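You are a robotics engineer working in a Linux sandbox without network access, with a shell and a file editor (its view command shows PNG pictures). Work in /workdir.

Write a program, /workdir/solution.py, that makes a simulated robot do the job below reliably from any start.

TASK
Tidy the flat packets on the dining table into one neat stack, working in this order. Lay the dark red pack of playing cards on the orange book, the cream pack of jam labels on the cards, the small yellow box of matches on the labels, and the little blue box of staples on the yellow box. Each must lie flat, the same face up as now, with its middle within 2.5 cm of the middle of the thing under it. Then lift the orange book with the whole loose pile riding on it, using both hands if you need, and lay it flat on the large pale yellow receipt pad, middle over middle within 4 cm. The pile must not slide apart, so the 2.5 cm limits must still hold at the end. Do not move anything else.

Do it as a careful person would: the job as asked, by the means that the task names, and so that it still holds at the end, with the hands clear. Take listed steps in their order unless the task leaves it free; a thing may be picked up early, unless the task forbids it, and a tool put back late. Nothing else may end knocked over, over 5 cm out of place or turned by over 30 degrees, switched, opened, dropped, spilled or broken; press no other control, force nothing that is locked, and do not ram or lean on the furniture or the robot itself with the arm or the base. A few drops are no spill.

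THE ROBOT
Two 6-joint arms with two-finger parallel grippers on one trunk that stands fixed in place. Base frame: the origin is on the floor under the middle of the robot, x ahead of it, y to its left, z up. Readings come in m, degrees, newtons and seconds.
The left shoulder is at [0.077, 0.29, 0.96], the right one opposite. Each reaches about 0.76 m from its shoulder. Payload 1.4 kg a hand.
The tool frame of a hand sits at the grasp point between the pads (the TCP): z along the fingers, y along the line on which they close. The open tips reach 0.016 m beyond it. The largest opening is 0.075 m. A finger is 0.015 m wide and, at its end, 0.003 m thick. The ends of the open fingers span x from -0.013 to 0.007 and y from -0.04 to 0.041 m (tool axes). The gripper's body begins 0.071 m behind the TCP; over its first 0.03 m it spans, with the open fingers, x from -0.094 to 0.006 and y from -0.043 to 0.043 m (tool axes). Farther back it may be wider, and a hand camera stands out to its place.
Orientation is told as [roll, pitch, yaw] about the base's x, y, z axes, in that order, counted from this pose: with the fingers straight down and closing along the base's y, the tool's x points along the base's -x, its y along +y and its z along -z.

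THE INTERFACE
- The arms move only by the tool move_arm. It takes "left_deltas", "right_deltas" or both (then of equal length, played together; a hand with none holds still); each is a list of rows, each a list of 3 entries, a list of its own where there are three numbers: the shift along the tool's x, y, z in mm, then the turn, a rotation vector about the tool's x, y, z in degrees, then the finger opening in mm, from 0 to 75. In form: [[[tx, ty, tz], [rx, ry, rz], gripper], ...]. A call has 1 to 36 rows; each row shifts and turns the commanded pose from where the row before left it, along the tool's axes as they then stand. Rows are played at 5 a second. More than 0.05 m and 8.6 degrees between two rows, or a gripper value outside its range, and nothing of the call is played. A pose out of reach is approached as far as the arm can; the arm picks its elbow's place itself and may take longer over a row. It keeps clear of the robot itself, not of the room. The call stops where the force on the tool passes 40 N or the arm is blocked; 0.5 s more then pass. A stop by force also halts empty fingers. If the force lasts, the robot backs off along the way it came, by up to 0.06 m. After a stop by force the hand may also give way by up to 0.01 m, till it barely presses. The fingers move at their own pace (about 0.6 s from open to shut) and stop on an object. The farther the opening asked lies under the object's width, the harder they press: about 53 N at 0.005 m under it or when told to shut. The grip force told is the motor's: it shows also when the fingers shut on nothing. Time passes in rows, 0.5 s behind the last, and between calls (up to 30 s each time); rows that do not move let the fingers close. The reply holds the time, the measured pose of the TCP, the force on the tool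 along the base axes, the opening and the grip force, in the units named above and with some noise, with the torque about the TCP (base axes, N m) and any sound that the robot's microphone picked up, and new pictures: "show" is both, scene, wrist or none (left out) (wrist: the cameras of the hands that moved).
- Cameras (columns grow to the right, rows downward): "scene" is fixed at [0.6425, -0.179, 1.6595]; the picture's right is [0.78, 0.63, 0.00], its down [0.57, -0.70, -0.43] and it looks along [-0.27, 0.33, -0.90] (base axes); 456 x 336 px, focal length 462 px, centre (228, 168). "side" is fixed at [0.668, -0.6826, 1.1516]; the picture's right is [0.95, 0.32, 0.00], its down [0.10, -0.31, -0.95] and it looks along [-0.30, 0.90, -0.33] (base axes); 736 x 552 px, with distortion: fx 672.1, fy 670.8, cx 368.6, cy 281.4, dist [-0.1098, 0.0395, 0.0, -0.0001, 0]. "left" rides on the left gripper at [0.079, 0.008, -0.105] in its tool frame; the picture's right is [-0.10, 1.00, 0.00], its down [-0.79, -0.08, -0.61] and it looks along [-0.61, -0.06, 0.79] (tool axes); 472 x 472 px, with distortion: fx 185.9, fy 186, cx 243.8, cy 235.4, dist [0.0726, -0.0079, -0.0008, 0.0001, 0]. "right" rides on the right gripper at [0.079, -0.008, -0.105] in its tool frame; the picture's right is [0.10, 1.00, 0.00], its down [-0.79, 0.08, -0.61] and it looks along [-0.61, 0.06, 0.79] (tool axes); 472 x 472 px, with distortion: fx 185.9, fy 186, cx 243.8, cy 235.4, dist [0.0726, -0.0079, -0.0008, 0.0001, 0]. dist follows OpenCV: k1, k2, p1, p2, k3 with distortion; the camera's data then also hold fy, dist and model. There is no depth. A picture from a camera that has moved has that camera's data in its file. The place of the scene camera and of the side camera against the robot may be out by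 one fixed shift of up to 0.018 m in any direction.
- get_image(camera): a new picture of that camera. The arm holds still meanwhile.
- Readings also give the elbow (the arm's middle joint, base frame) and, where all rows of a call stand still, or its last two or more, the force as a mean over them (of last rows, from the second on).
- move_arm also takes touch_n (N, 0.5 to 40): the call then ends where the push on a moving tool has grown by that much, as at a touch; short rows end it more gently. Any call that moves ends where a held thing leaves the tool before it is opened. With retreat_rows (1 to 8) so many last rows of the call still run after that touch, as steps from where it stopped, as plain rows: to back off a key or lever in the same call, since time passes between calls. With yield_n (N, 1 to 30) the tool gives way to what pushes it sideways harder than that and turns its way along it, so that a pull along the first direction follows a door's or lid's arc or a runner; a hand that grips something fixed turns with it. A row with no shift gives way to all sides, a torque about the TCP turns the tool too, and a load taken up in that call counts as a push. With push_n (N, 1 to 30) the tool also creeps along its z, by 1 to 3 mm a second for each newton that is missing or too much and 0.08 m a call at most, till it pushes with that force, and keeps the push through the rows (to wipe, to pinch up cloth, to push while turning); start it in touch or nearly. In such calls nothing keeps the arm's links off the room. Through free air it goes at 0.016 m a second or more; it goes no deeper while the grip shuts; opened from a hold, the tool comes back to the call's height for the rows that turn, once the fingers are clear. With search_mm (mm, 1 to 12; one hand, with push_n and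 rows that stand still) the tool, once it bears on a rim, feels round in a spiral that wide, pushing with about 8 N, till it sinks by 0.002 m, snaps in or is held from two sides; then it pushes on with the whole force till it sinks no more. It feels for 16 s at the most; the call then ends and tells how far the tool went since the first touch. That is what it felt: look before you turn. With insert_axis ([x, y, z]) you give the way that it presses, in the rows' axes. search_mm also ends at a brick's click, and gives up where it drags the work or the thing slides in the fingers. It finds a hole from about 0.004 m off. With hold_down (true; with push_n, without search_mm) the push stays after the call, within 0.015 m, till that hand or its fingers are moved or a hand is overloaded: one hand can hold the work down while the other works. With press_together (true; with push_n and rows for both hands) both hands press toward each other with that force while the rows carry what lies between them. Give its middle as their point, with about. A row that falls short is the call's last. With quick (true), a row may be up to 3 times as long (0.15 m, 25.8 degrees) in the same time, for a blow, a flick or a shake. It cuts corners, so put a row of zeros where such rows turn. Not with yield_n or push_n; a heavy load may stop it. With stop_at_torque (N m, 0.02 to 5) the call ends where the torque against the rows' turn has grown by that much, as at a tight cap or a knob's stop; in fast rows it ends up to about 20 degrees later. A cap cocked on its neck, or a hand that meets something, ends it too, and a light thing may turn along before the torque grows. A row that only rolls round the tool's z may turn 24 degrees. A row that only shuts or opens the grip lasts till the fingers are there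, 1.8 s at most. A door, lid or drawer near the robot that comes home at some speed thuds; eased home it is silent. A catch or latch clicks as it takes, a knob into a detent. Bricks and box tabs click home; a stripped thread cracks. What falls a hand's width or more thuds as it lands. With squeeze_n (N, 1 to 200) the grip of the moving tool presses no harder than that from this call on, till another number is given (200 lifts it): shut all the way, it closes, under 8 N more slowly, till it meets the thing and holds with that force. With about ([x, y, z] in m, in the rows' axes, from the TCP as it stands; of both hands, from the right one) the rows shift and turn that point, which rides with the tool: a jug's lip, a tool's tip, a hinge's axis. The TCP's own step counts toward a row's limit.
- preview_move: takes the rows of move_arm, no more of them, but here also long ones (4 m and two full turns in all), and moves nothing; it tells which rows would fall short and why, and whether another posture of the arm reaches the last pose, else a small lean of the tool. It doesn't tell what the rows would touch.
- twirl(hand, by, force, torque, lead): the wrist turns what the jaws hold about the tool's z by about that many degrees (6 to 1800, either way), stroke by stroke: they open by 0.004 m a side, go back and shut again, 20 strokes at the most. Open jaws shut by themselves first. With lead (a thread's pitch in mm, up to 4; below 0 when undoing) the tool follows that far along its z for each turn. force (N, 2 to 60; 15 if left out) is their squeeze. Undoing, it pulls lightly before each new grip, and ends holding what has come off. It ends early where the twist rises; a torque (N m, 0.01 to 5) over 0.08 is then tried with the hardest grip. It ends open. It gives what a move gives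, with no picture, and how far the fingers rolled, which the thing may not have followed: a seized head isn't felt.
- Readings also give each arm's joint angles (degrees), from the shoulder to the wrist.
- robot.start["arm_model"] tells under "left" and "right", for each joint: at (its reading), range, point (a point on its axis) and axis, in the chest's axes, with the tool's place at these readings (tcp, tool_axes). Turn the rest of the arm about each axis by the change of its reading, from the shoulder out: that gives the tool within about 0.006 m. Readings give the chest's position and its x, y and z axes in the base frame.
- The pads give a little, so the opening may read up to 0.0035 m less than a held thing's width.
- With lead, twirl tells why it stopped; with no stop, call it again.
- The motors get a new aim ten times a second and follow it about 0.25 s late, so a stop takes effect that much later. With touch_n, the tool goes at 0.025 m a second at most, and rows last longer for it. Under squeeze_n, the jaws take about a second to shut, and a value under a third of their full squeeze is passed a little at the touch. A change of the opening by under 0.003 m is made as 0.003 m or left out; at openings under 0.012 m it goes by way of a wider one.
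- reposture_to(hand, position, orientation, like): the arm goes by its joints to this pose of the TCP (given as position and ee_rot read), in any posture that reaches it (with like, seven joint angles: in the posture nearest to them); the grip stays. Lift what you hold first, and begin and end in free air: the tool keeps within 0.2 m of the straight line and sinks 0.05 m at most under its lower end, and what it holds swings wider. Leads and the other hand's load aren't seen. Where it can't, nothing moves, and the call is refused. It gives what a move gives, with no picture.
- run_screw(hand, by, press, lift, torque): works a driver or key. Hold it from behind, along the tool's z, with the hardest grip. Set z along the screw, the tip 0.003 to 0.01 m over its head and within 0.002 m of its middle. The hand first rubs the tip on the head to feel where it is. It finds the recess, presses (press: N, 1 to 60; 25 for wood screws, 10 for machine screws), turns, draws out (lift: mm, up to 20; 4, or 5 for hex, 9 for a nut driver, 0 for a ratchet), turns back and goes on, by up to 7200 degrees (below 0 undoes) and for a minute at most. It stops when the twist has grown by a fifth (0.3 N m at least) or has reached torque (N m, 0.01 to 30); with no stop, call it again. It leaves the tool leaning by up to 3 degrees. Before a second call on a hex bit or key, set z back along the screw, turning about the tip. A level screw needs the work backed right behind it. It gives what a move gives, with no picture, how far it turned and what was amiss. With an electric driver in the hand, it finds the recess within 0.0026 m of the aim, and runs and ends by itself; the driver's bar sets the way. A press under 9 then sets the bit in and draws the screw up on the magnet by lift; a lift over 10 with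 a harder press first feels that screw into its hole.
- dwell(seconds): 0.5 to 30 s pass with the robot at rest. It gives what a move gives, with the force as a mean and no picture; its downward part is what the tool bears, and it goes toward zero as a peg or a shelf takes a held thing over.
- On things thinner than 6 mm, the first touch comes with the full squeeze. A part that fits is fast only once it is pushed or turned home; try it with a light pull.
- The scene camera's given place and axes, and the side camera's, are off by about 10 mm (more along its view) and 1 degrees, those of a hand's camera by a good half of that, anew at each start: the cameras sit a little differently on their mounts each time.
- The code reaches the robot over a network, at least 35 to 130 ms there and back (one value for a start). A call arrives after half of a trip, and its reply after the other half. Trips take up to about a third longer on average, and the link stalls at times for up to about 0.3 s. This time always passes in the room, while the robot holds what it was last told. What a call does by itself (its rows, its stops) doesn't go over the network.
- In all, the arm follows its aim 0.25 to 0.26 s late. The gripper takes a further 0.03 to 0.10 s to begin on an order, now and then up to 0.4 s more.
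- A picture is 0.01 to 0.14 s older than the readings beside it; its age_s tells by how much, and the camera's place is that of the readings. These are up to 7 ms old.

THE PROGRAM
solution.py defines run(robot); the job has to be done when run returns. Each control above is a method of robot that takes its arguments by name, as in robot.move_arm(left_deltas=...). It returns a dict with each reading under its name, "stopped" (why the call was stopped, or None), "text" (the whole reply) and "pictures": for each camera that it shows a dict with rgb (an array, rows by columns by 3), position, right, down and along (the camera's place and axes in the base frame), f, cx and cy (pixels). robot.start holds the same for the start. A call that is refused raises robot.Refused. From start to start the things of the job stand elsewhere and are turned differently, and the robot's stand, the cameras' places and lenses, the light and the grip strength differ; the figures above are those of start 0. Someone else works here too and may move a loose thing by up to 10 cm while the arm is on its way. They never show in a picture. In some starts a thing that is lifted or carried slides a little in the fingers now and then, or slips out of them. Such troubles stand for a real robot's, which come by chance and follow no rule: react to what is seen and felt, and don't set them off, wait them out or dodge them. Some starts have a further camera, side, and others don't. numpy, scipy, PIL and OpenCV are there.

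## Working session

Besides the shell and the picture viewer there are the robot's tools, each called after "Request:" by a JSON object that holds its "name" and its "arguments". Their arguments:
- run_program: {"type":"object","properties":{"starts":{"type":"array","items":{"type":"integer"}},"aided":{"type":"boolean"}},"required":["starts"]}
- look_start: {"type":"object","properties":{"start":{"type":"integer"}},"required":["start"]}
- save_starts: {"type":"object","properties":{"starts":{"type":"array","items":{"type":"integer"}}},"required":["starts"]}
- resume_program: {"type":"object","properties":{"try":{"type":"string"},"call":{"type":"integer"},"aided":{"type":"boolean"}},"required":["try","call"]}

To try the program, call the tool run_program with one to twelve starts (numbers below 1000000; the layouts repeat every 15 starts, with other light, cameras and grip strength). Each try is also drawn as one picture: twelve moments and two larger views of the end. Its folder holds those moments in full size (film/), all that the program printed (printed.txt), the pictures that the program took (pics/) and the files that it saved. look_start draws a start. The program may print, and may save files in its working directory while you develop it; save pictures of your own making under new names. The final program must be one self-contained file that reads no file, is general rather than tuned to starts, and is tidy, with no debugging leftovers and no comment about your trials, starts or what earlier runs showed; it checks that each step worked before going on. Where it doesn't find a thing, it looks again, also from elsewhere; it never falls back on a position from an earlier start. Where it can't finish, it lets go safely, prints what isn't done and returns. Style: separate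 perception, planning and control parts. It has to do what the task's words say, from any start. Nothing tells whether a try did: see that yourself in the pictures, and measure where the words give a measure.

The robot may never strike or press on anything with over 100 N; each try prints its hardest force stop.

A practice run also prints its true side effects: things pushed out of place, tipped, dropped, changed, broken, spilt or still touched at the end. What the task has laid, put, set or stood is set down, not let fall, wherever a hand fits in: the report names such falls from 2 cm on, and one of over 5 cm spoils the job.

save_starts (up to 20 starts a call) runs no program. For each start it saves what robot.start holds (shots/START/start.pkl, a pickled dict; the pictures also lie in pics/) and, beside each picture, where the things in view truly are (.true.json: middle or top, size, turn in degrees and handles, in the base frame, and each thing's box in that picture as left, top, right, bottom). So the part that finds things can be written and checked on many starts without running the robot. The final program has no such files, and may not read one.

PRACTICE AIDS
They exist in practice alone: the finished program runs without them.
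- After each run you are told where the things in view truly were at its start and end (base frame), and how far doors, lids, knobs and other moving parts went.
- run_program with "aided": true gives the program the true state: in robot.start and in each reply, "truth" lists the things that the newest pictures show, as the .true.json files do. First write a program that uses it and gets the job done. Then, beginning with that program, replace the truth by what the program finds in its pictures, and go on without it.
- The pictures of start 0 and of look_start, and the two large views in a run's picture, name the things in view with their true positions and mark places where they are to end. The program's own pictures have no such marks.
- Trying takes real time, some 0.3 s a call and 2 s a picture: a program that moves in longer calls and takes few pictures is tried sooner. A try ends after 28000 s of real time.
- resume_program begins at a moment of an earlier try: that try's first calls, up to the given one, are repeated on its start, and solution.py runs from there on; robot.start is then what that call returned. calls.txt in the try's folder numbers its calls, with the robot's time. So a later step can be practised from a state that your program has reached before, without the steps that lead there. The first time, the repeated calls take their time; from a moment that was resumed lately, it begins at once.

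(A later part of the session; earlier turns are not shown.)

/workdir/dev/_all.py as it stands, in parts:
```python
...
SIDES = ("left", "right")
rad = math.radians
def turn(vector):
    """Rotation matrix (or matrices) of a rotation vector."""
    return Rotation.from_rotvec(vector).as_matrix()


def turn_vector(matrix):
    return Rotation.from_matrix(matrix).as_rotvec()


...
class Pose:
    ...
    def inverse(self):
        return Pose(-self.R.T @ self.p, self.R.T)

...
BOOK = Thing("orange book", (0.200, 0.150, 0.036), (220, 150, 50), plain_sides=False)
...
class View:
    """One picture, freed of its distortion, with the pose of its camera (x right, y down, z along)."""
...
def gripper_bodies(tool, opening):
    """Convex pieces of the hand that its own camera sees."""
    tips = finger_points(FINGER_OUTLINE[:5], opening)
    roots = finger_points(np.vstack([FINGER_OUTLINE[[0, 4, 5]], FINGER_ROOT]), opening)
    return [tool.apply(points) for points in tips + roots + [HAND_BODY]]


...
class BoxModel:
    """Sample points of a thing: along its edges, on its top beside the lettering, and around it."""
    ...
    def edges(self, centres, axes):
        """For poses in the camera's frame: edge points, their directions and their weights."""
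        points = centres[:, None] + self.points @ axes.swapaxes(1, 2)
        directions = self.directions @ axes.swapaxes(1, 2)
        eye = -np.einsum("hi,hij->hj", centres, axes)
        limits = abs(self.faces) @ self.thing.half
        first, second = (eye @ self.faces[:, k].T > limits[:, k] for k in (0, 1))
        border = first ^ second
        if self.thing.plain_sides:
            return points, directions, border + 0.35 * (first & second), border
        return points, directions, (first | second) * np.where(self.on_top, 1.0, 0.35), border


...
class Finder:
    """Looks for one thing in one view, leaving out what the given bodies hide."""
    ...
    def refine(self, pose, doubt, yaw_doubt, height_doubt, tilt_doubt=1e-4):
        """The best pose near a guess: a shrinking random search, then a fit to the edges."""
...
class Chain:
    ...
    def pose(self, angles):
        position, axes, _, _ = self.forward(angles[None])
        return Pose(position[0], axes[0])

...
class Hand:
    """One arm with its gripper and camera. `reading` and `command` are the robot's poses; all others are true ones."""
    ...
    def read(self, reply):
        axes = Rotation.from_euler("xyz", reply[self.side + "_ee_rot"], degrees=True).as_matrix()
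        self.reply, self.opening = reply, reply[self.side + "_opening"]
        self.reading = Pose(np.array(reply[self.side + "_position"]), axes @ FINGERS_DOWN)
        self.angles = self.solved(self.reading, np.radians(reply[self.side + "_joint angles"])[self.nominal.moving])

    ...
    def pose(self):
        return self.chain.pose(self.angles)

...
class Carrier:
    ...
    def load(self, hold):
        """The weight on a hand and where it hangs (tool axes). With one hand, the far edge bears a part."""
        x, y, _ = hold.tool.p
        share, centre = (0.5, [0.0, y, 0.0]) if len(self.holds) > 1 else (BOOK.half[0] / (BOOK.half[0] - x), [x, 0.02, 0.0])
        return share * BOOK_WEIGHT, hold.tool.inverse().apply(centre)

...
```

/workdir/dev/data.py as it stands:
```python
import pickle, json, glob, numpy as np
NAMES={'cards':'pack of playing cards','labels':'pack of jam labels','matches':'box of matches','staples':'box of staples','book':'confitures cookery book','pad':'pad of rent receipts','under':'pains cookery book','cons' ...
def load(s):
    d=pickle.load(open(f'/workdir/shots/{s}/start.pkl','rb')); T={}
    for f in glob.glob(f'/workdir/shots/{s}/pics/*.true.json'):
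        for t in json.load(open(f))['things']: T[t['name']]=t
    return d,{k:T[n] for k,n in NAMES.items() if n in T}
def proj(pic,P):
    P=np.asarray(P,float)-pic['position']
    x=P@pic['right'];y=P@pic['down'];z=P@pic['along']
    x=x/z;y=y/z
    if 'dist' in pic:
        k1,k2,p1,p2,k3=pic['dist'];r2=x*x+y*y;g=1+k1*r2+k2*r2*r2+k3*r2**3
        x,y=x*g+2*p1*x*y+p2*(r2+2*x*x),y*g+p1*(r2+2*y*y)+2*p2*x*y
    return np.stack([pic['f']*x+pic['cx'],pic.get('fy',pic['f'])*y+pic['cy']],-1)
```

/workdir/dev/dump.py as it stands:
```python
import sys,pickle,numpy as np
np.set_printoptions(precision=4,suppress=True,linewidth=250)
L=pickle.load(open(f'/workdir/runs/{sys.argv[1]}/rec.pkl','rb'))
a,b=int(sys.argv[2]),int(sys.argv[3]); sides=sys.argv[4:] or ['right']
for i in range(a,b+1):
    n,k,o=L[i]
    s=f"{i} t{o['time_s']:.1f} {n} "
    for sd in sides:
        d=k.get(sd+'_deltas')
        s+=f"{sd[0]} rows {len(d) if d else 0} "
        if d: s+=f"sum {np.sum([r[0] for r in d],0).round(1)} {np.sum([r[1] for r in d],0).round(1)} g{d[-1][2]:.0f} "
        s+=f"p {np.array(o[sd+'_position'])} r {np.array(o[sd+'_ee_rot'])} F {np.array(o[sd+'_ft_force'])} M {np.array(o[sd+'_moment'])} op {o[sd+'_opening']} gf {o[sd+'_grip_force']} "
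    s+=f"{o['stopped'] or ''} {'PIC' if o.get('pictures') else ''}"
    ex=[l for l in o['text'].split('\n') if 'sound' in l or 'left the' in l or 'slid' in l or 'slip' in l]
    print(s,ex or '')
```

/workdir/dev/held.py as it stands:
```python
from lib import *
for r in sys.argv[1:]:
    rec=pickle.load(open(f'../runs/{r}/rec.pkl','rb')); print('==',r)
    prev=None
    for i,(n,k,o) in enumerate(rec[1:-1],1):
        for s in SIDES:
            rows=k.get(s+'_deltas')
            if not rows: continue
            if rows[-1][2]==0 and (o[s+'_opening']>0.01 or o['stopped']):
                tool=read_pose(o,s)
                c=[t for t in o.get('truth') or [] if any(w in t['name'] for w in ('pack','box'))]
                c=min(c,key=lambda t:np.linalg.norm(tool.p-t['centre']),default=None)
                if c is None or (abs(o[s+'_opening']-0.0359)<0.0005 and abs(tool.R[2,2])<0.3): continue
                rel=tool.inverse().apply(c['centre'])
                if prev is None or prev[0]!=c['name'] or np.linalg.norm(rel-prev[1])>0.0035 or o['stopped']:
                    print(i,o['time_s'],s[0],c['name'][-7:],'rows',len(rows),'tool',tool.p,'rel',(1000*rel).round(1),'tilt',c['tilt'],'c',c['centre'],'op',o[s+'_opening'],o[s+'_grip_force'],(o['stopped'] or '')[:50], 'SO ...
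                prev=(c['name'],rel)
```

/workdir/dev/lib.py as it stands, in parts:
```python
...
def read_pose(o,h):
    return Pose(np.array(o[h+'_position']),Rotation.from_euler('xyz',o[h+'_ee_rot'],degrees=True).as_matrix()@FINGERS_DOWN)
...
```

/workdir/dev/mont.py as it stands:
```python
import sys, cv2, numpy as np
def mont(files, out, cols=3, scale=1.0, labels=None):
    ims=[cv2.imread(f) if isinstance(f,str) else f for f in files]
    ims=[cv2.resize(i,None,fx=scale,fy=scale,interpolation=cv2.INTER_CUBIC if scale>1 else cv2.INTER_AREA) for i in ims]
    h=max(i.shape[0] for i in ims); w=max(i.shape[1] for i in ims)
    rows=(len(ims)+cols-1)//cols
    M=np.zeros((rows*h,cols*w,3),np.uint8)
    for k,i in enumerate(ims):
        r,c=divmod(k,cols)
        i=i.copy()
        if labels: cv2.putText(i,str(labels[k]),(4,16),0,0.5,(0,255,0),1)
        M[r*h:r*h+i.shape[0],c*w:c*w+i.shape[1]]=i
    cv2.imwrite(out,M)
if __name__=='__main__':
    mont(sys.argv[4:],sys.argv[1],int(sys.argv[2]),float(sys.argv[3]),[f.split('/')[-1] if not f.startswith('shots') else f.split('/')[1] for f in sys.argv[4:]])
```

View /workdir/dev/m.png

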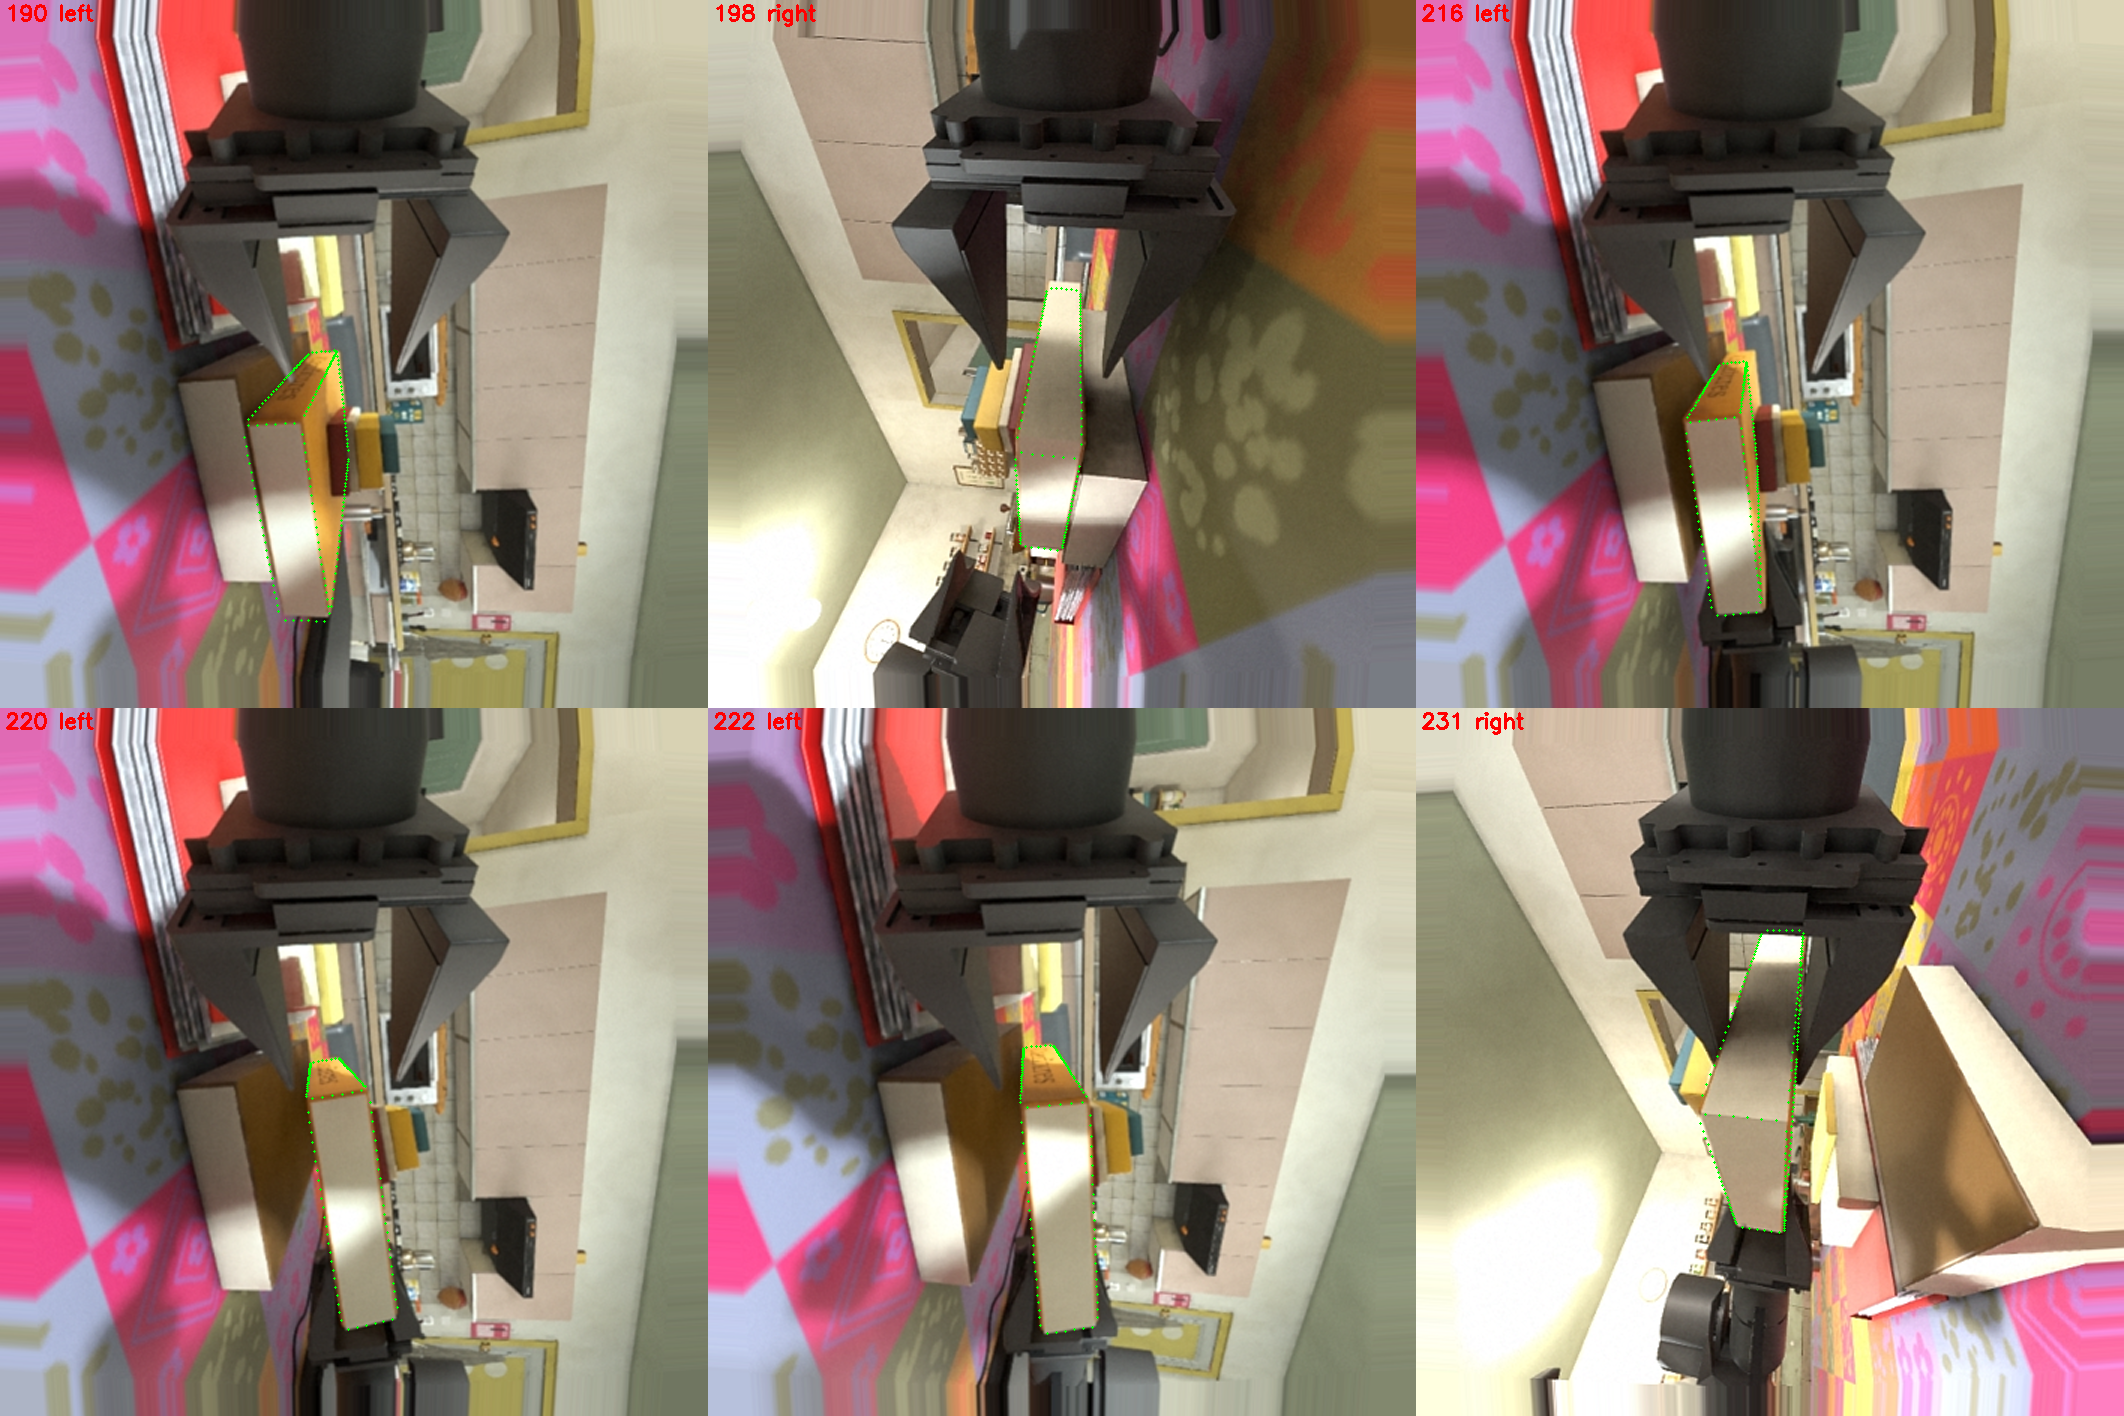

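```bash
cd /workdir/dev && export OMP_NUM_THREADS=1 && python3 - <<'E'
from lib import *
rec=pickle.load(open('../runs/016_start5/rec.pkl','rb'))
ims=[]
for c,side,box in ((222,'left',(200,40,300,260)),(198,'right',(200,100,300,320)),(216,'left',(220,40,320,260)),(231,'right',(180,110,280,330))):
    v=View(rec[c][2]['pictures'][side]); x0,y0,x1,y1=box
    ims.append(cv2.resize(v.rgb[y0:y1,x0:x1,::-1][::-1,::-1],None,fx=5,fy=5,interpolation=cv2.INTER_CUBIC))
cv2.imwrite('m.png',np.hstack(ims))
E
grep -h "watch [lr] book\|sight [lr] book" ../runs/01[236]_*/log.txt | awk '{print}' | cut -c1-150 | grep watch | sort -k6 -n | head -120
```

```text
[243]   watch r book q 0.81 seen 1.00 [ 0.545 -0.063  0.816] yaw 8 tilt 4.1 err [20.7 39.9  6.3] truetilt 90
[288]   watch l book q 1.27 seen 0.76 [ 0.573 -0.135  0.852] yaw 4 tilt 4.1 err [ 9.  -1.1 -4.7] truetilt 89
[310]   watch l book q 1.28 seen 0.80 [ 0.569 -0.082  0.816] yaw 2 tilt 4.6 err [ 1.8  0.2 -2.7] truetilt 88
[227]   watch l book q 1.30 seen 0.85 [ 0.572 -0.027  0.855] yaw -1 tilt 4.4 err [-4.5  9.7  0.6] truetilt 88
[216]   watch l book q 1.32 seen 0.98 [ 0.582 -0.05   0.806] yaw -3 tilt 6.8 err [ 10.4 -11.1  -9.1] truetilt 86
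[228]   watch l book q 1.32 seen 0.64 [ 0.573 -0.085  0.827] yaw 1 tilt 0.4 err [2.3 2.2 1.1] truetilt 89
[270]   watch l book q 1.32 seen 0.86 [ 0.582 -0.091  0.852] yaw 2 tilt 3.2 err [ 8.4 -3.9 -3.6] truetilt 89
[224]   watch l book q 1.33 seen 0.68 [ 0.57  -0.037  0.816] yaw 1 tilt 2.1 err [ 2.9  1.3 -0. ] truetilt 89
[282]   watch r book q 1.34 seen 0.84 [ 0.581 -0.085  0.897] yaw -0 tilt 2.4 err [ 0.3 -1.9  1.1] truetilt 91
[338]   watch r book q 1.34 seen 0.74 [0.612 0.117 0.894] yaw -4 tilt 0.4 err [ 4.1  0.4 -1. ] truetilt 91
[283]   watch l book q 1.35 seen 0.67 [ 0.569 -0.134  0.814] yaw 3 tilt 1.4 err [ 7.2  0.2 -1. ] truetilt 89
[315]   watch l book q 1.35 seen 0.96 [ 0.574 -0.084  0.859] yaw 1 tilt 3.6 err [0.5 1.6 0.5] truetilt 87
[256]   watch r book q 1.36 seen 0.81 [0.622 0.125 0.892] yaw -3 tilt 1.4 err [1.4 0.4 2.4] truetilt 89
[276]   watch r book q 1.36 seen 0.82 [0.624 0.174 0.895] yaw -5 tilt 0.7 err [ 3.6 -3.1  3.9] truetilt 90
[249]   watch r book q 1.37 seen 0.83 [0.628 0.127 0.887] yaw -5 tilt 1.7 err [3.5 1.8 0.2] truetilt 90
[265]   watch l book q 1.37 seen 0.91 [ 0.577 -0.086  0.853] yaw 1 tilt 0.4 err [-1.   0.6  1.5] truetilt 90
[218]   watch l book q 1.38 seen 0.92 [ 0.581 -0.087  0.856] yaw 0 tilt 1.1 err [1.  1.  0.2] truetilt 89
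[235]   watch r book q 1.38 seen 0.96 [ 0.55  -0.07   0.811] yaw 8 tilt 2.2 err [10.2 -4.9 -0.5] truetilt 90
[276]   watch r book q 1.38 seen 1.00 [0.613 0.133 0.854] yaw -2 tilt 1.2 err [ 4.4  3.7 -0.1] truetilt 90
[239]   watch r book q 1.39 seen 0.89 [0.615 0.168 0.892] yaw -5 tilt 0.7 err [-0.6  3.1  0.3] truetilt 90
[330]   watch r book q 1.40 seen 0.83 [ 0.589 -0.077  0.894] yaw 7 tilt 6.5 err [9.3 6.5 3.2] truetilt 84
[247]   watch r book q 1.41 seen 0.82 [0.624 0.177 0.889] yaw -5 tilt 0.6 err [6.3 7.4 0.3] truetilt 89
[267]   watch l book q 1.41 seen 0.73 [ 0.573 -0.09   0.823] yaw -1 tilt 1.2 err [ 4.8 -1.7 -0. ] truetilt 90
[290]   watch r book q 1.41 seen 0.83 [0.622 0.127 0.89 ] yaw -8 tilt 0.4 err [ 1.8 -0.1 -1.6] truetilt 91
[308]   watch r book q 1.41 seen 0.80 [0.624 0.071 0.897] yaw -5 tilt 1.2 err [5.2 1.8 0.1] truetilt 91
[231]   watch r book q 1.42 seen 0.80 [ 0.588 -0.032  0.895] yaw -0 tilt 0.8 err [2.5 5.6 1.8] truetilt 90
[236]   watch r book q 1.43 seen 0.86 [0.616 0.115 0.888] yaw -6 tilt 0.9 err [ 0.7  0.5 -0.9] truetilt 90
[337]   watch l book q 1.43 seen 1.00 [0.621 0.072 0.852] yaw -9 tilt 0.2 err [ 5.4  2.2 -1.1] truetilt 90
[239]   watch r book q 1.44 seen 0.82 [ 0.601 -0.046  0.898] yaw 3 tilt 2.3 err [ 3.  -1.5  3.4] truetilt 90
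[248]   watch r book q 1.44 seen 0.78 [ 0.581 -0.093  0.902] yaw -2 tilt 2.8 err [-0.8 -5.7  3.1] truetilt 92
[253]   watch l book q 1.44 seen 0.76 [ 0.576 -0.039  0.826] yaw 1 tilt 2.5 err [ 5.6 -2.3 -2. ] truetilt 91
[268]   watch r book q 1.44 seen 0.80 [ 0.591 -0.048  0.899] yaw 1 tilt 0.5 err [ 0.5 -7.7  3.8] truetilt 90
[217]   watch l book q 1.45 seen 0.83 [ 0.571 -0.035  0.813] yaw 2 tilt 2.0 err [ 7.2 -0.3 -1.8] truetilt 89
[231]   watch l book q 1.45 seen 0.88 [ 0.58  -0.086  0.859] yaw 3 tilt 1.8 err [ 4.   2.7 -1.2] truetilt 90
[263]   watch l book q 1.45 seen 0.75 [ 0.573 -0.088  0.823] yaw 1 tilt 1.7 err [ 0.5 -1.1  0.2] truetilt 90
[263]   watch l book q 1.45 seen 1.00 [0.621 0.129 0.852] yaw -5 tilt 0.1 err [ 1.1  1.7 -1.2] truetilt 90
[275]   watch l book q 1.46 seen 1.00 [0.62  0.172 0.853] yaw -5 tilt 0.5 err [3.4 4.2 0.1] truetilt 90
[300]   watch r book q 1.46 seen 0.80 [ 0.586 -0.132  0.9  ] yaw -2 tilt 3.4 err [4. 5. 2.] truetilt 90
[319]   watch l book q 1.46 seen 1.00 [ 0.579 -0.085  0.901] yaw 7 tilt 9.8 err [ 1.  -1.4  2.6] truetilt 81
[215]   watch l book q 1.47 seen 0.71 [ 0.573 -0.09   0.818] yaw 0 tilt 2.2 err [ 1.1 -0.9 -1.2] truetilt 90
[228]   watch r book q 1.47 seen 0.83 [ 0.589 -0.081  0.897] yaw 0 tilt 0.4 err [1.6 5.8 1.9] truetilt 90
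[307]   watch l book q 1.47 seen 0.83 [0.624 0.069 0.898] yaw -8 tilt 0.7 err [4.7 0.4 0.5] truetilt 91
[241]   watch r book q 1.48 seen 0.79 [ 0.58  -0.101  0.897] yaw 0 tilt 0.8 err [-5.4 -8.5  1.3] truetilt 90
[277]   watch r book q 1.48 seen 0.80 [ 0.583 -0.091  0.894] yaw 2 tilt 1.1 err [-4.5 -2.6  2.5] truetilt 89
[285]   watch r book q 1.48 seen 0.83 [0.623 0.118 0.887] yaw -6 tilt 0.8 err [ 0.9 -2.3  0.1] truetilt 89
[293]   watch r book q 1.48 seen 1.00 [0.619 0.174 0.855] yaw -6 tilt 0.5 err [ 1.8 -1.6  1.3] truetilt 91
[356]   watch r book q 1.49 seen 1.00 [0.622 0.123 0.852] yaw -7 tilt 0.3 err [ 1.1  0.8 -2.2] truetilt 91
[236]   watch l book q 1.50 seen 0.96 [ 0.588 -0.092  0.854] yaw 2 tilt 2.4 err [ 6.7 -2.7 -3.3] truetilt 89
[263]   watch l book q 1.51 seen 1.00 [0.618 0.178 0.855] yaw -8 tilt 0.5 err [-1.3 11.3  1.9] truetilt 90
[292]   watch l book q 1.51 seen 0.86 [ 0.585 -0.135  0.896] yaw -2 tilt 1.4 err [ 2.5  2.  -0.6] truetilt 90
[366]   watch l book q 1.51 seen 1.00 [0.62  0.127 0.854] yaw -5 tilt 0.2 err [-1.5  5.8  0.8] truetilt 90
[253]   watch r book q 1.52 seen 1.00 [0.622 0.126 0.851] yaw -6 tilt 0.3 err [ 2.1 -0.8 -1.7] truetilt 90
[302]   watch r book q 1.53 seen 1.00 [0.619 0.127 0.853] yaw -4 tilt 0.8 err [ 1.9  0.3 -0.7] truetilt 90
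[222]   watch l book q 1.54 seen 1.00 [ 0.566 -0.028  0.833] yaw -4 tilt 11.6 err [4.7 1.5 0.9] truetilt 78
[305]   watch l book q 1.54 seen 1.00 [0.627 0.18  0.85 ] yaw -6 tilt 0.5 err [ 9.7  4.  -3.3] truetilt 90
[233]   watch l book q 1.55 seen 0.88 [ 0.572 -0.088  0.824] yaw -0 tilt 1.4 err [0.5 1.4 0.2] truetilt 91
[220]   watch l book q 1.56 seen 1.00 [ 0.565 -0.029  0.833] yaw -5 tilt 11.5 err [4.3 0.1 1.1] truetilt 78
[242]   watch l book q 1.56 seen 1.00 [ 0.581 -0.088  0.899] yaw -1 tilt 2.1 err [-2.4 -0.6  1.9] truetilt 91
[253]   watch r book q 1.56 seen 1.00 [0.62  0.172 0.853] yaw -8 tilt 0.8 err [ 0.5  4.7 -1.2] truetilt 90
[307]   watch r book q 1.56 seen 1.00 [0.622 0.126 0.851] yaw -7 tilt 0.3 err [ 3.6 -1.1 -2.9] truetilt 91
[233]   watch l book q 1.57 seen 0.92 [ 0.585 -0.09   0.896] yaw -1 tilt 1.2 err [0.  2.5 1.2] truetilt 90
[314]   watch l book q 1.57 seen 1.00 [0.62  0.127 0.853] yaw -5 tilt 0.4 err [ 2.5  0.5 -0.2] truetilt 90
[238]   watch l book q 1.58 seen 0.86 [0.617 0.169 0.893] yaw -9 tilt 2.3 err [0.7 3.7 1.2] truetilt 90
[248]   watch l book q 1.58 seen 0.83 [0.625 0.129 0.888] yaw -6 tilt 1.4 err [0.3 4.  1.2] truetilt 90
[267]   watch r book q 1.58 seen 1.00 [0.62  0.129 0.854] yaw -5 tilt 0.9 err [5.  8.5 1.1] truetilt 90
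[279]   watch l book q 1.58 seen 1.00 [0.615 0.122 0.854] yaw -6 tilt 0.1 err [-0.3  1.7  0.6] truetilt 90
[220]   watch l book q 1.59 seen 0.99 [ 0.586 -0.086  0.894] yaw -0 tilt 0.7 err [-1.3  0.8  0.9] truetilt 90
[235]   watch l book q 1.60 seen 1.00 [ 0.588 -0.092  0.897] yaw -1 tilt 1.8 err [ 2.9 -0.3  2.2] truetilt 90
[294]   watch l book q 1.61 seen 0.91 [ 0.583 -0.137  0.899] yaw -2 tilt 3.4 err [1.3 0.2 2.3] truetilt 90
[317]   watch l book q 1.62 seen 1.00 [0.621 0.129 0.854] yaw -7 tilt 0.3 err [3.2 1.9 1.1] truetilt 90
[259]   watch l book q 1.63 seen 0.92 [ 0.589 -0.04   0.894] yaw 0 tilt 0.8 err [ 1.3 -0.   1.6] truetilt 89
[262]   watch r book q 1.63 seen 1.00 [0.625 0.179 0.853] yaw -5 tilt 0.8 err [ 9.3 10.7 -0.1] truetilt 90
[326]   watch r book q 1.63 seen 1.00 [0.625 0.076 0.853] yaw -8 tilt 0.4 err [9.  5.8 0.5] truetilt 90
[246]   watch l book q 1.64 seen 0.83 [0.623 0.174 0.889] yaw -6 tilt 1.1 err [4.5 4.  0.5] truetilt 89
[288]   watch l book q 1.64 seen 1.00 [0.607 0.131 0.851] yaw -3 tilt 0.2 err [-2.2  2.4 -1.8] truetilt 90
[233]   watch l book q 1.65 seen 1.00 [ 0.6   -0.044  0.894] yaw 2 tilt 2.4 err [ 3.4 -0.1  1.5] truetilt 90
[271]   watch l book q 1.65 seen 1.00 [ 0.583 -0.089  0.89 ] yaw 0 tilt 1.7 err [-4.  -2.1  0.6] truetilt 89
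[274]   watch l book q 1.65 seen 0.92 [ 0.588 -0.086  0.897] yaw -0 tilt 2.5 err [ 7.4 -2.7  1.7] truetilt 91
[275]   watch l book q 1.65 seen 0.82 [0.623 0.178 0.89 ] yaw -6 tilt 0.6 err [ 2.9  1.3 -0.5] truetilt 90
[322]   watch l book q 1.66 seen 1.00 [ 0.577 -0.083  0.9  ] yaw 7 tilt 9.1 err [-0.6  1.   2. ] truetilt 81
[222]   watch l book q 1.67 seen 1.00 [ 0.584 -0.087  0.894] yaw -0 tilt 0.7 err [-2.5 -0.4  0.9] truetilt 90
[262]   watch l book q 1.67 seen 1.00 [ 0.589 -0.042  0.894] yaw 0 tilt 0.9 err [ 0.6 -1.8  1. ] truetilt 89
[337]   watch l book q 1.68 seen 0.83 [0.607 0.121 0.898] yaw -5 tilt 1.0 err [-1.4  4.5  2.6] truetilt 91
[284]   watch l book q 1.69 seen 0.85 [0.622 0.12  0.888] yaw -6 tilt 1.3 err [-0.3  0.4  0.9] truetilt 89
[235]   watch l book q 1.70 seen 0.85 [0.616 0.116 0.889] yaw -6 tilt 0.5 err [1.2 1.1 0.3] truetilt 90
[276]   watch l book q 1.70 seen 0.92 [ 0.583 -0.087  0.896] yaw -1 tilt 2.3 err [ 2.7 -4.1  0.8] truetilt 91
[289]   watch l book q 1.70 seen 0.85 [0.624 0.126 0.893] yaw -8 tilt 1.0 err [ 3.7 -0.9  1.3] truetilt 91
[256]   watch l book q 1.71 seen 0.84 [ 0.574 -0.034  0.866] yaw -0 tilt 1.6 err [1.1 1.6 0.1] truetilt 89
[230]   watch l book q 1.72 seen 1.00 [ 0.6   -0.042  0.892] yaw 2 tilt 2.1 err [3.  2.2 0.4] truetilt 90
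[268]   watch l book q 1.72 seen 1.00 [ 0.584 -0.087  0.89 ] yaw 0 tilt 1.7 err [-3.   0.3  1.8] truetilt 89
[239]   watch l book q 1.73 seen 1.00 [ 0.582 -0.085  0.899] yaw -1 tilt 2.1 err [-1.4  2.   1.8] truetilt 91
[255]   watch l book q 1.76 seen 0.85 [0.619 0.125 0.891] yaw -2 tilt 1.2 err [-1.  -0.3  1.1] truetilt 89
```

View /workdir/dev/m.png

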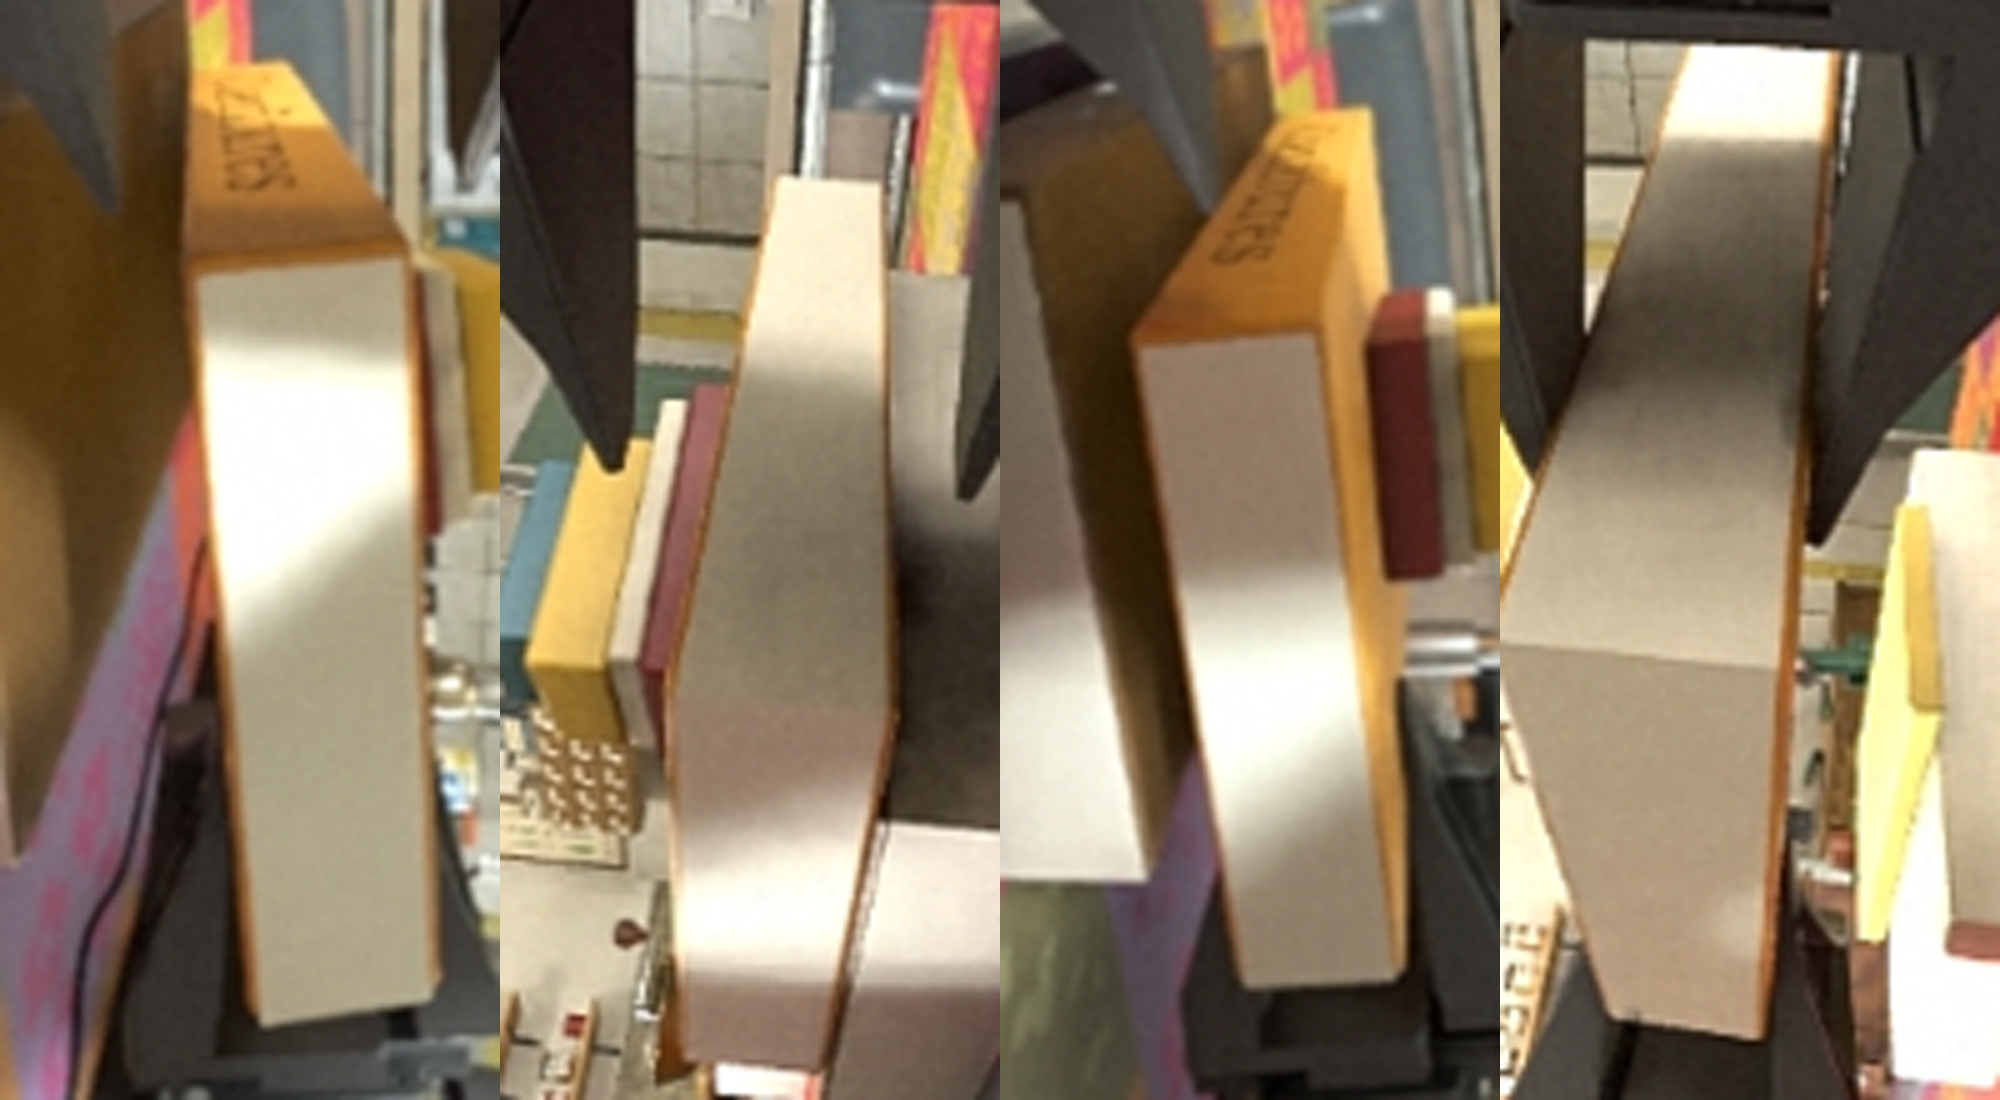

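```bash
cd /workdir/dev && export OMP_NUM_THREADS=1 && cat > sv1.py <<'E'
from lib import *
import _all as A
items=[]
for r in sorted(glob.glob('../runs/01[236]_*')):
    rec=pickle.load(open(r+'/rec.pkl','rb'))
    class R: start=rec[0][2]
    H={s:Hand(R,s) for s in SIDES}
    for n in [n for _,k,_ in rec for n in k.get('notes',[])]:
        if n[3]!=BOOK.name or n[8]<0.9: continue
        o=rec[n[1]][2]; side=n[2]
        if abs(read_pose(o,side).R[2,2])>0.4: continue
        t={x['name']:x for x in o['truth']}.get('confitures cookery book')
        if not t: continue
        cam=Pose(n[6],n[7]); tool=cam*H[side].mount.inverse()
        items.append(dict(run=r[8:],tag=n[0],call=n[1],side=side,pic=o['pictures'][side],cam=cam,bodies=gripper_bodies(tool,o[side+'_opening']),pose=Pose(n[4],n[5]),true=np.array(t['centre'])))
pickle.dump(items,open('sv.pkl','wb')); print(len(items))
E
python3 sv1.py; cat > sv2.py <<'E'
from lib import *
import _all as A
items=pickle.load(open('sv.pkl','rb'))
orig=A.BoxModel.edges
def edges(self,centres,axes):
    p,d,w,b=orig(self,centres,axes)
    if self.thing.name=='all': w=(w>0)*1.0
    if self.thing.name=='near':
        eye=-np.einsum("hi,hij->hj",centres,axes); lim=abs(self.faces)@self.thing.half
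        f=[(eye@self.faces[:,k].T>lim[:,k])&(self.faces[:,k,2]==0) for k in (0,1)]
        w=np.where(f[0]|f[1],1.0,0.35*(w>0))
    return p,d,w,b
A.BoxModel.edges=edges
V={'old':BOOK,'all36':replace(BOOK,name='all'),'all33':replace(BOOK,name='all',size=(0.2,0.148,0.033)),'near33':replace(BOOK,name='near',size=(0.2,0.148,0.033)),'near34':replace(BOOK,name='near',size=(0.2,0.149,0.034))}
rng=np.random.default_rng(1); res={k:[] for k in V}
for it in items[int(sys.argv[1])::2]:
    v=View(it['pic']); v.camera=it['cam']; v.bodies=it['bodies']
    gs=[Pose(it['true']+rng.normal(0,0.004,3),turn(rng.normal(0,rad(1.5),3))@it['pose'].R) for _ in range(3)]
    for k,th in V.items():
        f=Finder(v,th,v.bodies)
        ss=[max((f.refine(g,d,5*d,d,6*d) for d in (0.003,0.008)),key=lambda s:s.quality) for g in gs]
        res[k].append((it['side'],it['tag'],[(s.pose.p-it['true'],turn_vector(s.pose.R),s.quality) for s in ss]))
pickle.dump(res,open(f'sv_{sys.argv[1]}.pkl','wb'))
E
cat > sv3.py <<'E'
import pickle,numpy as np
np.set_printoptions(precision=1,suppress=True,linewidth=200)
a,b=[pickle.load(open(f'sv_{i}.pkl','rb')) for i in (0,1)]
for k in a:
  for side in ('left','right'):
    R=[x[2] for x in a[k]+b[k] if x[0]==side]
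    E=1000*np.array([[s[0] for s in r] for r in R]); O=np.degrees([[s[1] for s in r] for r in R]); Q=np.array([[s[2] for s in r] for r in R])
    sp=np.linalg.norm(E-np.median(E,1)[:,None],axis=2).max(1); so=np.linalg.norm(O-np.median(O,1)[:,None],axis=2).max(1)
    n=np.linalg.norm(E,axis=2)
    print(k,side,len(R),'mean',E.mean((0,1)),'sd',E.std((0,1)),'>10mm %.2f'%(n>10).mean(),'spread>3mm %.2f >1.5deg %.2f'%((sp>3).mean(),(so>1.5).mean()),'q %.2f p5 %.2f'%(Q.mean(),np.percentile(Q,5)))
E
(python3 sv2.py 0 & python3 sv2.py 1; wait); python3 sv3.py
```

```text
127
old left 72 mean [ 1.9  0.7 -0.5] sd [4.2 3.7 2.4] >10mm 0.14 spread>3mm 0.18 >1.5deg 0.17 q 1.52 p5 1.32
old right 55 mean [ 1.3  1.6 -0.2] sd [5.2 6.  4.2] >10mm 0.32 spread>3mm 0.42 >1.5deg 0.20 q 1.46 p5 1.34
all36 left 72 mean [ 2.   0.5 -0.6] sd [4.  3.7 2.5] >10mm 0.13 spread>3mm 0.17 >1.5deg 0.14 q 1.57 p5 1.36
all36 right 55 mean [ 1.4  2.2 -0.2] sd [5.1 6.5 4.4] >10mm 0.38 spread>3mm 0.36 >1.5deg 0.31 q 1.50 p5 1.38
all33 left 72 mean [-2.5  7.4  0.4] sd [3.6 4.1 1.8] >10mm 0.39 spread>3mm 0.28 >1.5deg 0.14 q 1.50 p5 1.32
all33 right 55 mean [-2.8 -4.9  0.7] sd [5.1 5.  2.8] >10mm 0.25 spread>3mm 0.24 >1.5deg 0.09 q 1.50 p5 1.36
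near33 left 72 mean [-2.4  7.4  0.5] sd [3.6 4.  1.8] >10mm 0.38 spread>3mm 0.22 >1.5deg 0.11 q 1.52 p5 1.35
near33 right 55 mean [-2.7 -4.   0.7] sd [5.1 4.5 2.2] >10mm 0.21 spread>3mm 0.15 >1.5deg 0.09 q 1.51 p5 1.34
near34 left 72 mean [-0.8  4.7  0. ] sd [3.7 3.8 1.9] >10mm 0.09 spread>3mm 0.15 >1.5deg 0.07 q 1.56 p5 1.38
near34 right 55 mean [-1.4 -2.1  0.5] sd [4.9 5.3 2.8] >10mm 0.16 spread>3mm 0.11 >1.5deg 0.11 q 1.53 p5 1.41
```

```bash
cd /workdir/dev && export OMP_NUM_THREADS=1 && python3 - <<'E'
s=open('sv2.py').read()
import re
s=re.sub(r"V=\{.*\}\n","V={'n36':replace(BOOK,name='near'),'n35':replace(BOOK,name='near',size=(0.2,0.15,0.035)),'n345':replace(BOOK,name='near',size=(0.2,0.15,0.0345)),'n34':replace(BOOK,name='near',size=(0.2,0.15,0.034)),'n33':replace(BOOK,name='near',size=(0.2,0.15,0.033))}\n",s)
open('sv2.py','w').write(s)
E
(python3 sv2.py 0 & python3 sv2.py 1; wait); python3 sv3.py
```

```text
n36 left 72 mean [ 2.3  0.3 -0.7] sd [4.  3.8 2.7] >10mm 0.13 spread>3mm 0.21 >1.5deg 0.11 q 1.60 p5 1.44
n36 right 55 mean [1.3 2.9 0.1] sd [4.8 6.5 3.5] >10mm 0.38 spread>3mm 0.36 >1.5deg 0.25 q 1.51 p5 1.40
n35 left 72 mean [ 0.8  2.1 -0.3] sd [3.6 3.5 2.1] >10mm 0.08 spread>3mm 0.17 >1.5deg 0.15 q 1.60 p5 1.40
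n35 right 55 mean [-0.   0.5  0.3] sd [4.9 5.9 3. ] >10mm 0.19 spread>3mm 0.25 >1.5deg 0.18 q 1.53 p5 1.41
n345 left 72 mean [-0.   3.4 -0.2] sd [3.8 3.8 2.2] >10mm 0.08 spread>3mm 0.24 >1.5deg 0.17 q 1.57 p5 1.38
n345 right 55 mean [-0.7 -0.7  0.5] sd [4.9 5.5 2.7] >10mm 0.13 spread>3mm 0.16 >1.5deg 0.15 q 1.53 p5 1.41
n34 left 72 mean [-0.6  4.2 -0. ] sd [3.6 3.8 1.9] >10mm 0.09 spread>3mm 0.21 >1.5deg 0.12 q 1.56 p5 1.38
n34 right 55 mean [-1.2 -1.3  0.6] sd [5.  5.  2.5] >10mm 0.15 spread>3mm 0.11 >1.5deg 0.11 q 1.52 p5 1.39
n33 left 72 mean [-2.   6.4  0.5] sd [3.8 4.1 1.7] >10mm 0.30 spread>3mm 0.18 >1.5deg 0.12 q 1.52 p5 1.34
n33 right 55 mean [-2.5 -2.9  0.8] sd [5.2 4.4 2.1] >10mm 0.18 spread>3mm 0.18 >1.5deg 0.09 q 1.51 p5 1.35
```

```bash
cd /workdir/dev && export OMP_NUM_THREADS=1 && grep -n "left the tool\|left the fingers" ../runs/011*/log.txt | cut -c1-200; python3 held.py 011_start22 011_start3 011_start5 016_start5 | cut -c1-230 | grep -B2 -A1 "stopped\|SOUND\|=="; python3 dump.py 016_start5 289 293 left | cut -c1-220
```

```text
../runs/011_start22/log.txt:25:[83] Setback: a move was stopped in row 5 (right hand): the held thing left the tool; the commanded pose is now the measured one.
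../runs/011_start3/log.txt:44:[161] Setback: a move was stopped in row 8 (right hand): the held thing left the tool; the commanded pose is now the measured one.
../runs/011_start3/log.txt:174:[507] Setback: a move was stopped in row 2 (right hand): the held thing left the tool; the commanded pose is now the measured one.
../runs/011_start3/log.txt:175:[514] Setback: a move was stopped in row 17 (right hand): the held thing left the tool; the commanded pose is now the measured one.
../runs/011_start5/log.txt:38:[105] Setback: a move was stopped in row 5 (right hand): the held thing left the tool; the commanded pose is now the measured one.
== 011_start22
36 98.3 l g cards rows 1 tool [0.353 0.344 0.768] rel [-1.1 -3.3 12.4] tilt 0 c [0.356, 0.352, 0.758] op 0.0596 15.1  
--
77 157.2 r  labels rows 1 tool [ 0.444 -0.171  0.774] rel [ 3.2 -6.1 20.8] tilt 0 c [0.452, -0.175, 0.754] op 0.0588 9.9  
81 168.5 r  labels rows 30 tool [ 0.556 -0.031  0.918] rel [  9.1 -10.3  26.4] tilt 4 c [0.559, -0.04, 0.89] op 0.0588 10.4  
83 171.7 r  labels rows 5 tool [ 0.562 -0.032  0.877] rel [ 9.5 -5.  30.7] tilt 0 c [0.569, -0.037, 0.846] op 0.0458 0.0 stopped in row 5 (right hand): the held thing left 
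188 491.2 r  labels rows 1 tool [ 0.566 -0.035  0.861] rel [ 5.6 -4.  14.1] tilt 0 c [0.569, -0.038, 0.846] op 0.0596 13.4  
--
192 497.2 r  labels rows 3 tool [ 0.562 -0.035  0.932] rel [ 6.3 -7.5 13.9] tilt 2 c [0.562, -0.042, 0.917] op 0.0596 14.0  
193 502.2 r  labels rows 20 tool [ 0.559 -0.196  0.881] rel [ 8.4  0.9 17.9] tilt 2 c [0.562, -0.192, 0.862] op 0.0596 13.5  
== 011_start3
34 96.6 l g cards rows 1 tool [0.372 0.274 0.766] rel [-3.9 -5.   8. ] tilt 0 c [0.377, 0.278, 0.758] op 0.0598 13.8  
--
120 213.1 r  labels rows 20 tool [ 0.563 -0.081  0.923] rel [ 7.3 -7.  18.4] tilt 0 c [0.565, -0.087, 0.903] op 0.0589 10.9  
158 255.6 r matches rows 1 tool [0.4   0.098 0.778] rel [15.9 -3.5 12.4] tilt 0 c [0.404, 0.09, 0.76] op 0.049 10.4  
161 261.1 r matches rows 8 tool [0.403 0.1   0.864] rel [56.3  0.5 87.9] tilt 0 c [0.405, 0.092, 0.76] op 0.0322 0.0 stopped in row 8 (right hand): the held thing left 
203 358.7 r matches rows 1 tool [0.399 0.101 0.775] rel [16.2 -4.2  8.3] tilt 0 c [0.404, 0.091, 0.76] op 0.049 12.8  
--
311 545.7 r staples rows 8 tool [ 0.553 -0.08   0.944] rel [ 8.5 -6.8 19.8] tilt 1 c [0.556, -0.086, 0.922] op 0.0345 10.3  
313 548.4 r staples rows 5 tool [ 0.567 -0.08   0.927] rel [ 8.6 -3.6 17.7] tilt 3 c [0.57, -0.083, 0.907] op 0.0345 9.6  
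== 011_start5
36 95.3 l g cards rows 1 tool [0.413 0.26  0.767] rel [ 6.1 -1.9  6.6] tilt 0 c [0.411, 0.261, 0.758] op 0.0598 15.8  
--
48 117.7 l g cards rows 4 tool [ 0.573 -0.032  0.836] rel [ 8.4 -9.2 -4.3] tilt 0 c [0.561, -0.038, 0.834] op 0.0598 15.8  
102 227.0 r  labels rows 1 tool [ 0.395 -0.147  0.764] rel [ 1.6 -0.8 11.2] tilt 0 c [0.396, -0.142, 0.754] op 0.0589 11.2  
105 232.2 r  labels rows 8 tool [ 0.395 -0.147  0.828] rel [37.2  0.5 63.8] tilt 0 c [0.391, -0.142, 0.754] op 0.0298 0.1 stopped in row 5 (right hand): the held thing left 
141 318.5 r  labels rows 1 tool [ 0.39  -0.146  0.764] rel [ 1.7 -0.4 11.2] tilt 0 c [0.39, -0.141, 0.754] op 0.0589 10.9  
183 370.5 r matches rows 1 tool [0.397 0.109 0.771] rel [ 4.6  1.  10.7] tilt 0 c [0.398, 0.111, 0.76] op 0.0487 13.3  
223 420.9 r staples rows 1 tool [0.382 0.015 0.767] rel [2.8 1.6 8.6] tilt 0 c [0.382, 0.018, 0.758] op 0.0347 14.2  
== 016_start5
36 95.8 l g cards rows 1 tool [0.415 0.261 0.767] rel [ 6.6 -2.6  6.3] tilt 0 c [0.412, 0.261, 0.758] op 0.0598 15.8  
--
219 380.3 r g cards rows 3 tool [ 0.508 -0.087  0.844] rel [-42.1  21.7  73.1] tilt 12 c [0.567, -0.025, 0.857] op 0.0372 56.8  
289 479.8 l staples rows 1 tool [0.62  0.177 0.924] rel [-0.3 -2.6  1.8] tilt 0 c [0.62, 0.174, 0.923] op 0.0341 15.2  
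292 485.7 l staples rows 7 tool [0.62  0.178 1.022] rel [59.9 -1.4 78.6] tilt 0 c [0.626, 0.178, 0.923] op 0.0059 0.1 stopped in row 7 (left hand): the held thing left  
352 645.3 l staples rows 1 tool [0.626 0.18  0.922] rel [-0.9 -2.3 -0.1] tilt 0 c [0.626, 0.178, 0.923] op 0.0347 10.2  
289 t479.8 move_arm l rows 1 sum [0. 0. 0.] [0. 0. 0.] g0 p [0.6196 0.1769 0.9243] r [  2.6 -39.5 -21.4] F [ 1.8 -0.4  0.4] M [-0.03 -0.01 -0.02] op 0.0341 gf 15.2   
290 t480.5 move_arm l rows 1 sum [0. 0. 0.] [0. 0. 0.] g0 p [0.6196 0.1769 0.9243] r [  2.6 -39.5 -21.4] F [ 1.9 -0.9  0.3] M [-0.04 -0.01 -0.02] op 0.0341 gf 14.7   
291 t482.3 move_arm l rows 6 sum [-27.2   2.1 -32.3] [ 0.  0. -0.] g0 p [0.6185 0.1777 0.9604] r [  2.4 -38.8 -21.2] F [-3.4  1.2 -2.6] M [-0.02 -0.07  0.01] op 0.0341 gf 14.9   
292 t485.7 move_arm l rows 7 sum [-31.9   2.5 -36.5] [-0.1 -0.6 -0. ] g0 p [0.62   0.1782 1.0216] r [  2.5 -40.6 -21.4] F [-10.7   1.3  -5.5] M [-0.06 -0.08  0.04] op 0.0059 gf 0.1 stopped in row 7 (left hand): the held 
293 t486.8 move_arm l rows 2 sum [ 8.  -0.5 10. ] [-0.1  0.6 -0.1] g0 p [0.6188 0.1786 1.0068] r [  2.4 -39.8 -21.2] F [-12.8   2.6  -5.5] M [ 0.03 -0.13 -0.02] op 0.0 gf 10.8   
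```

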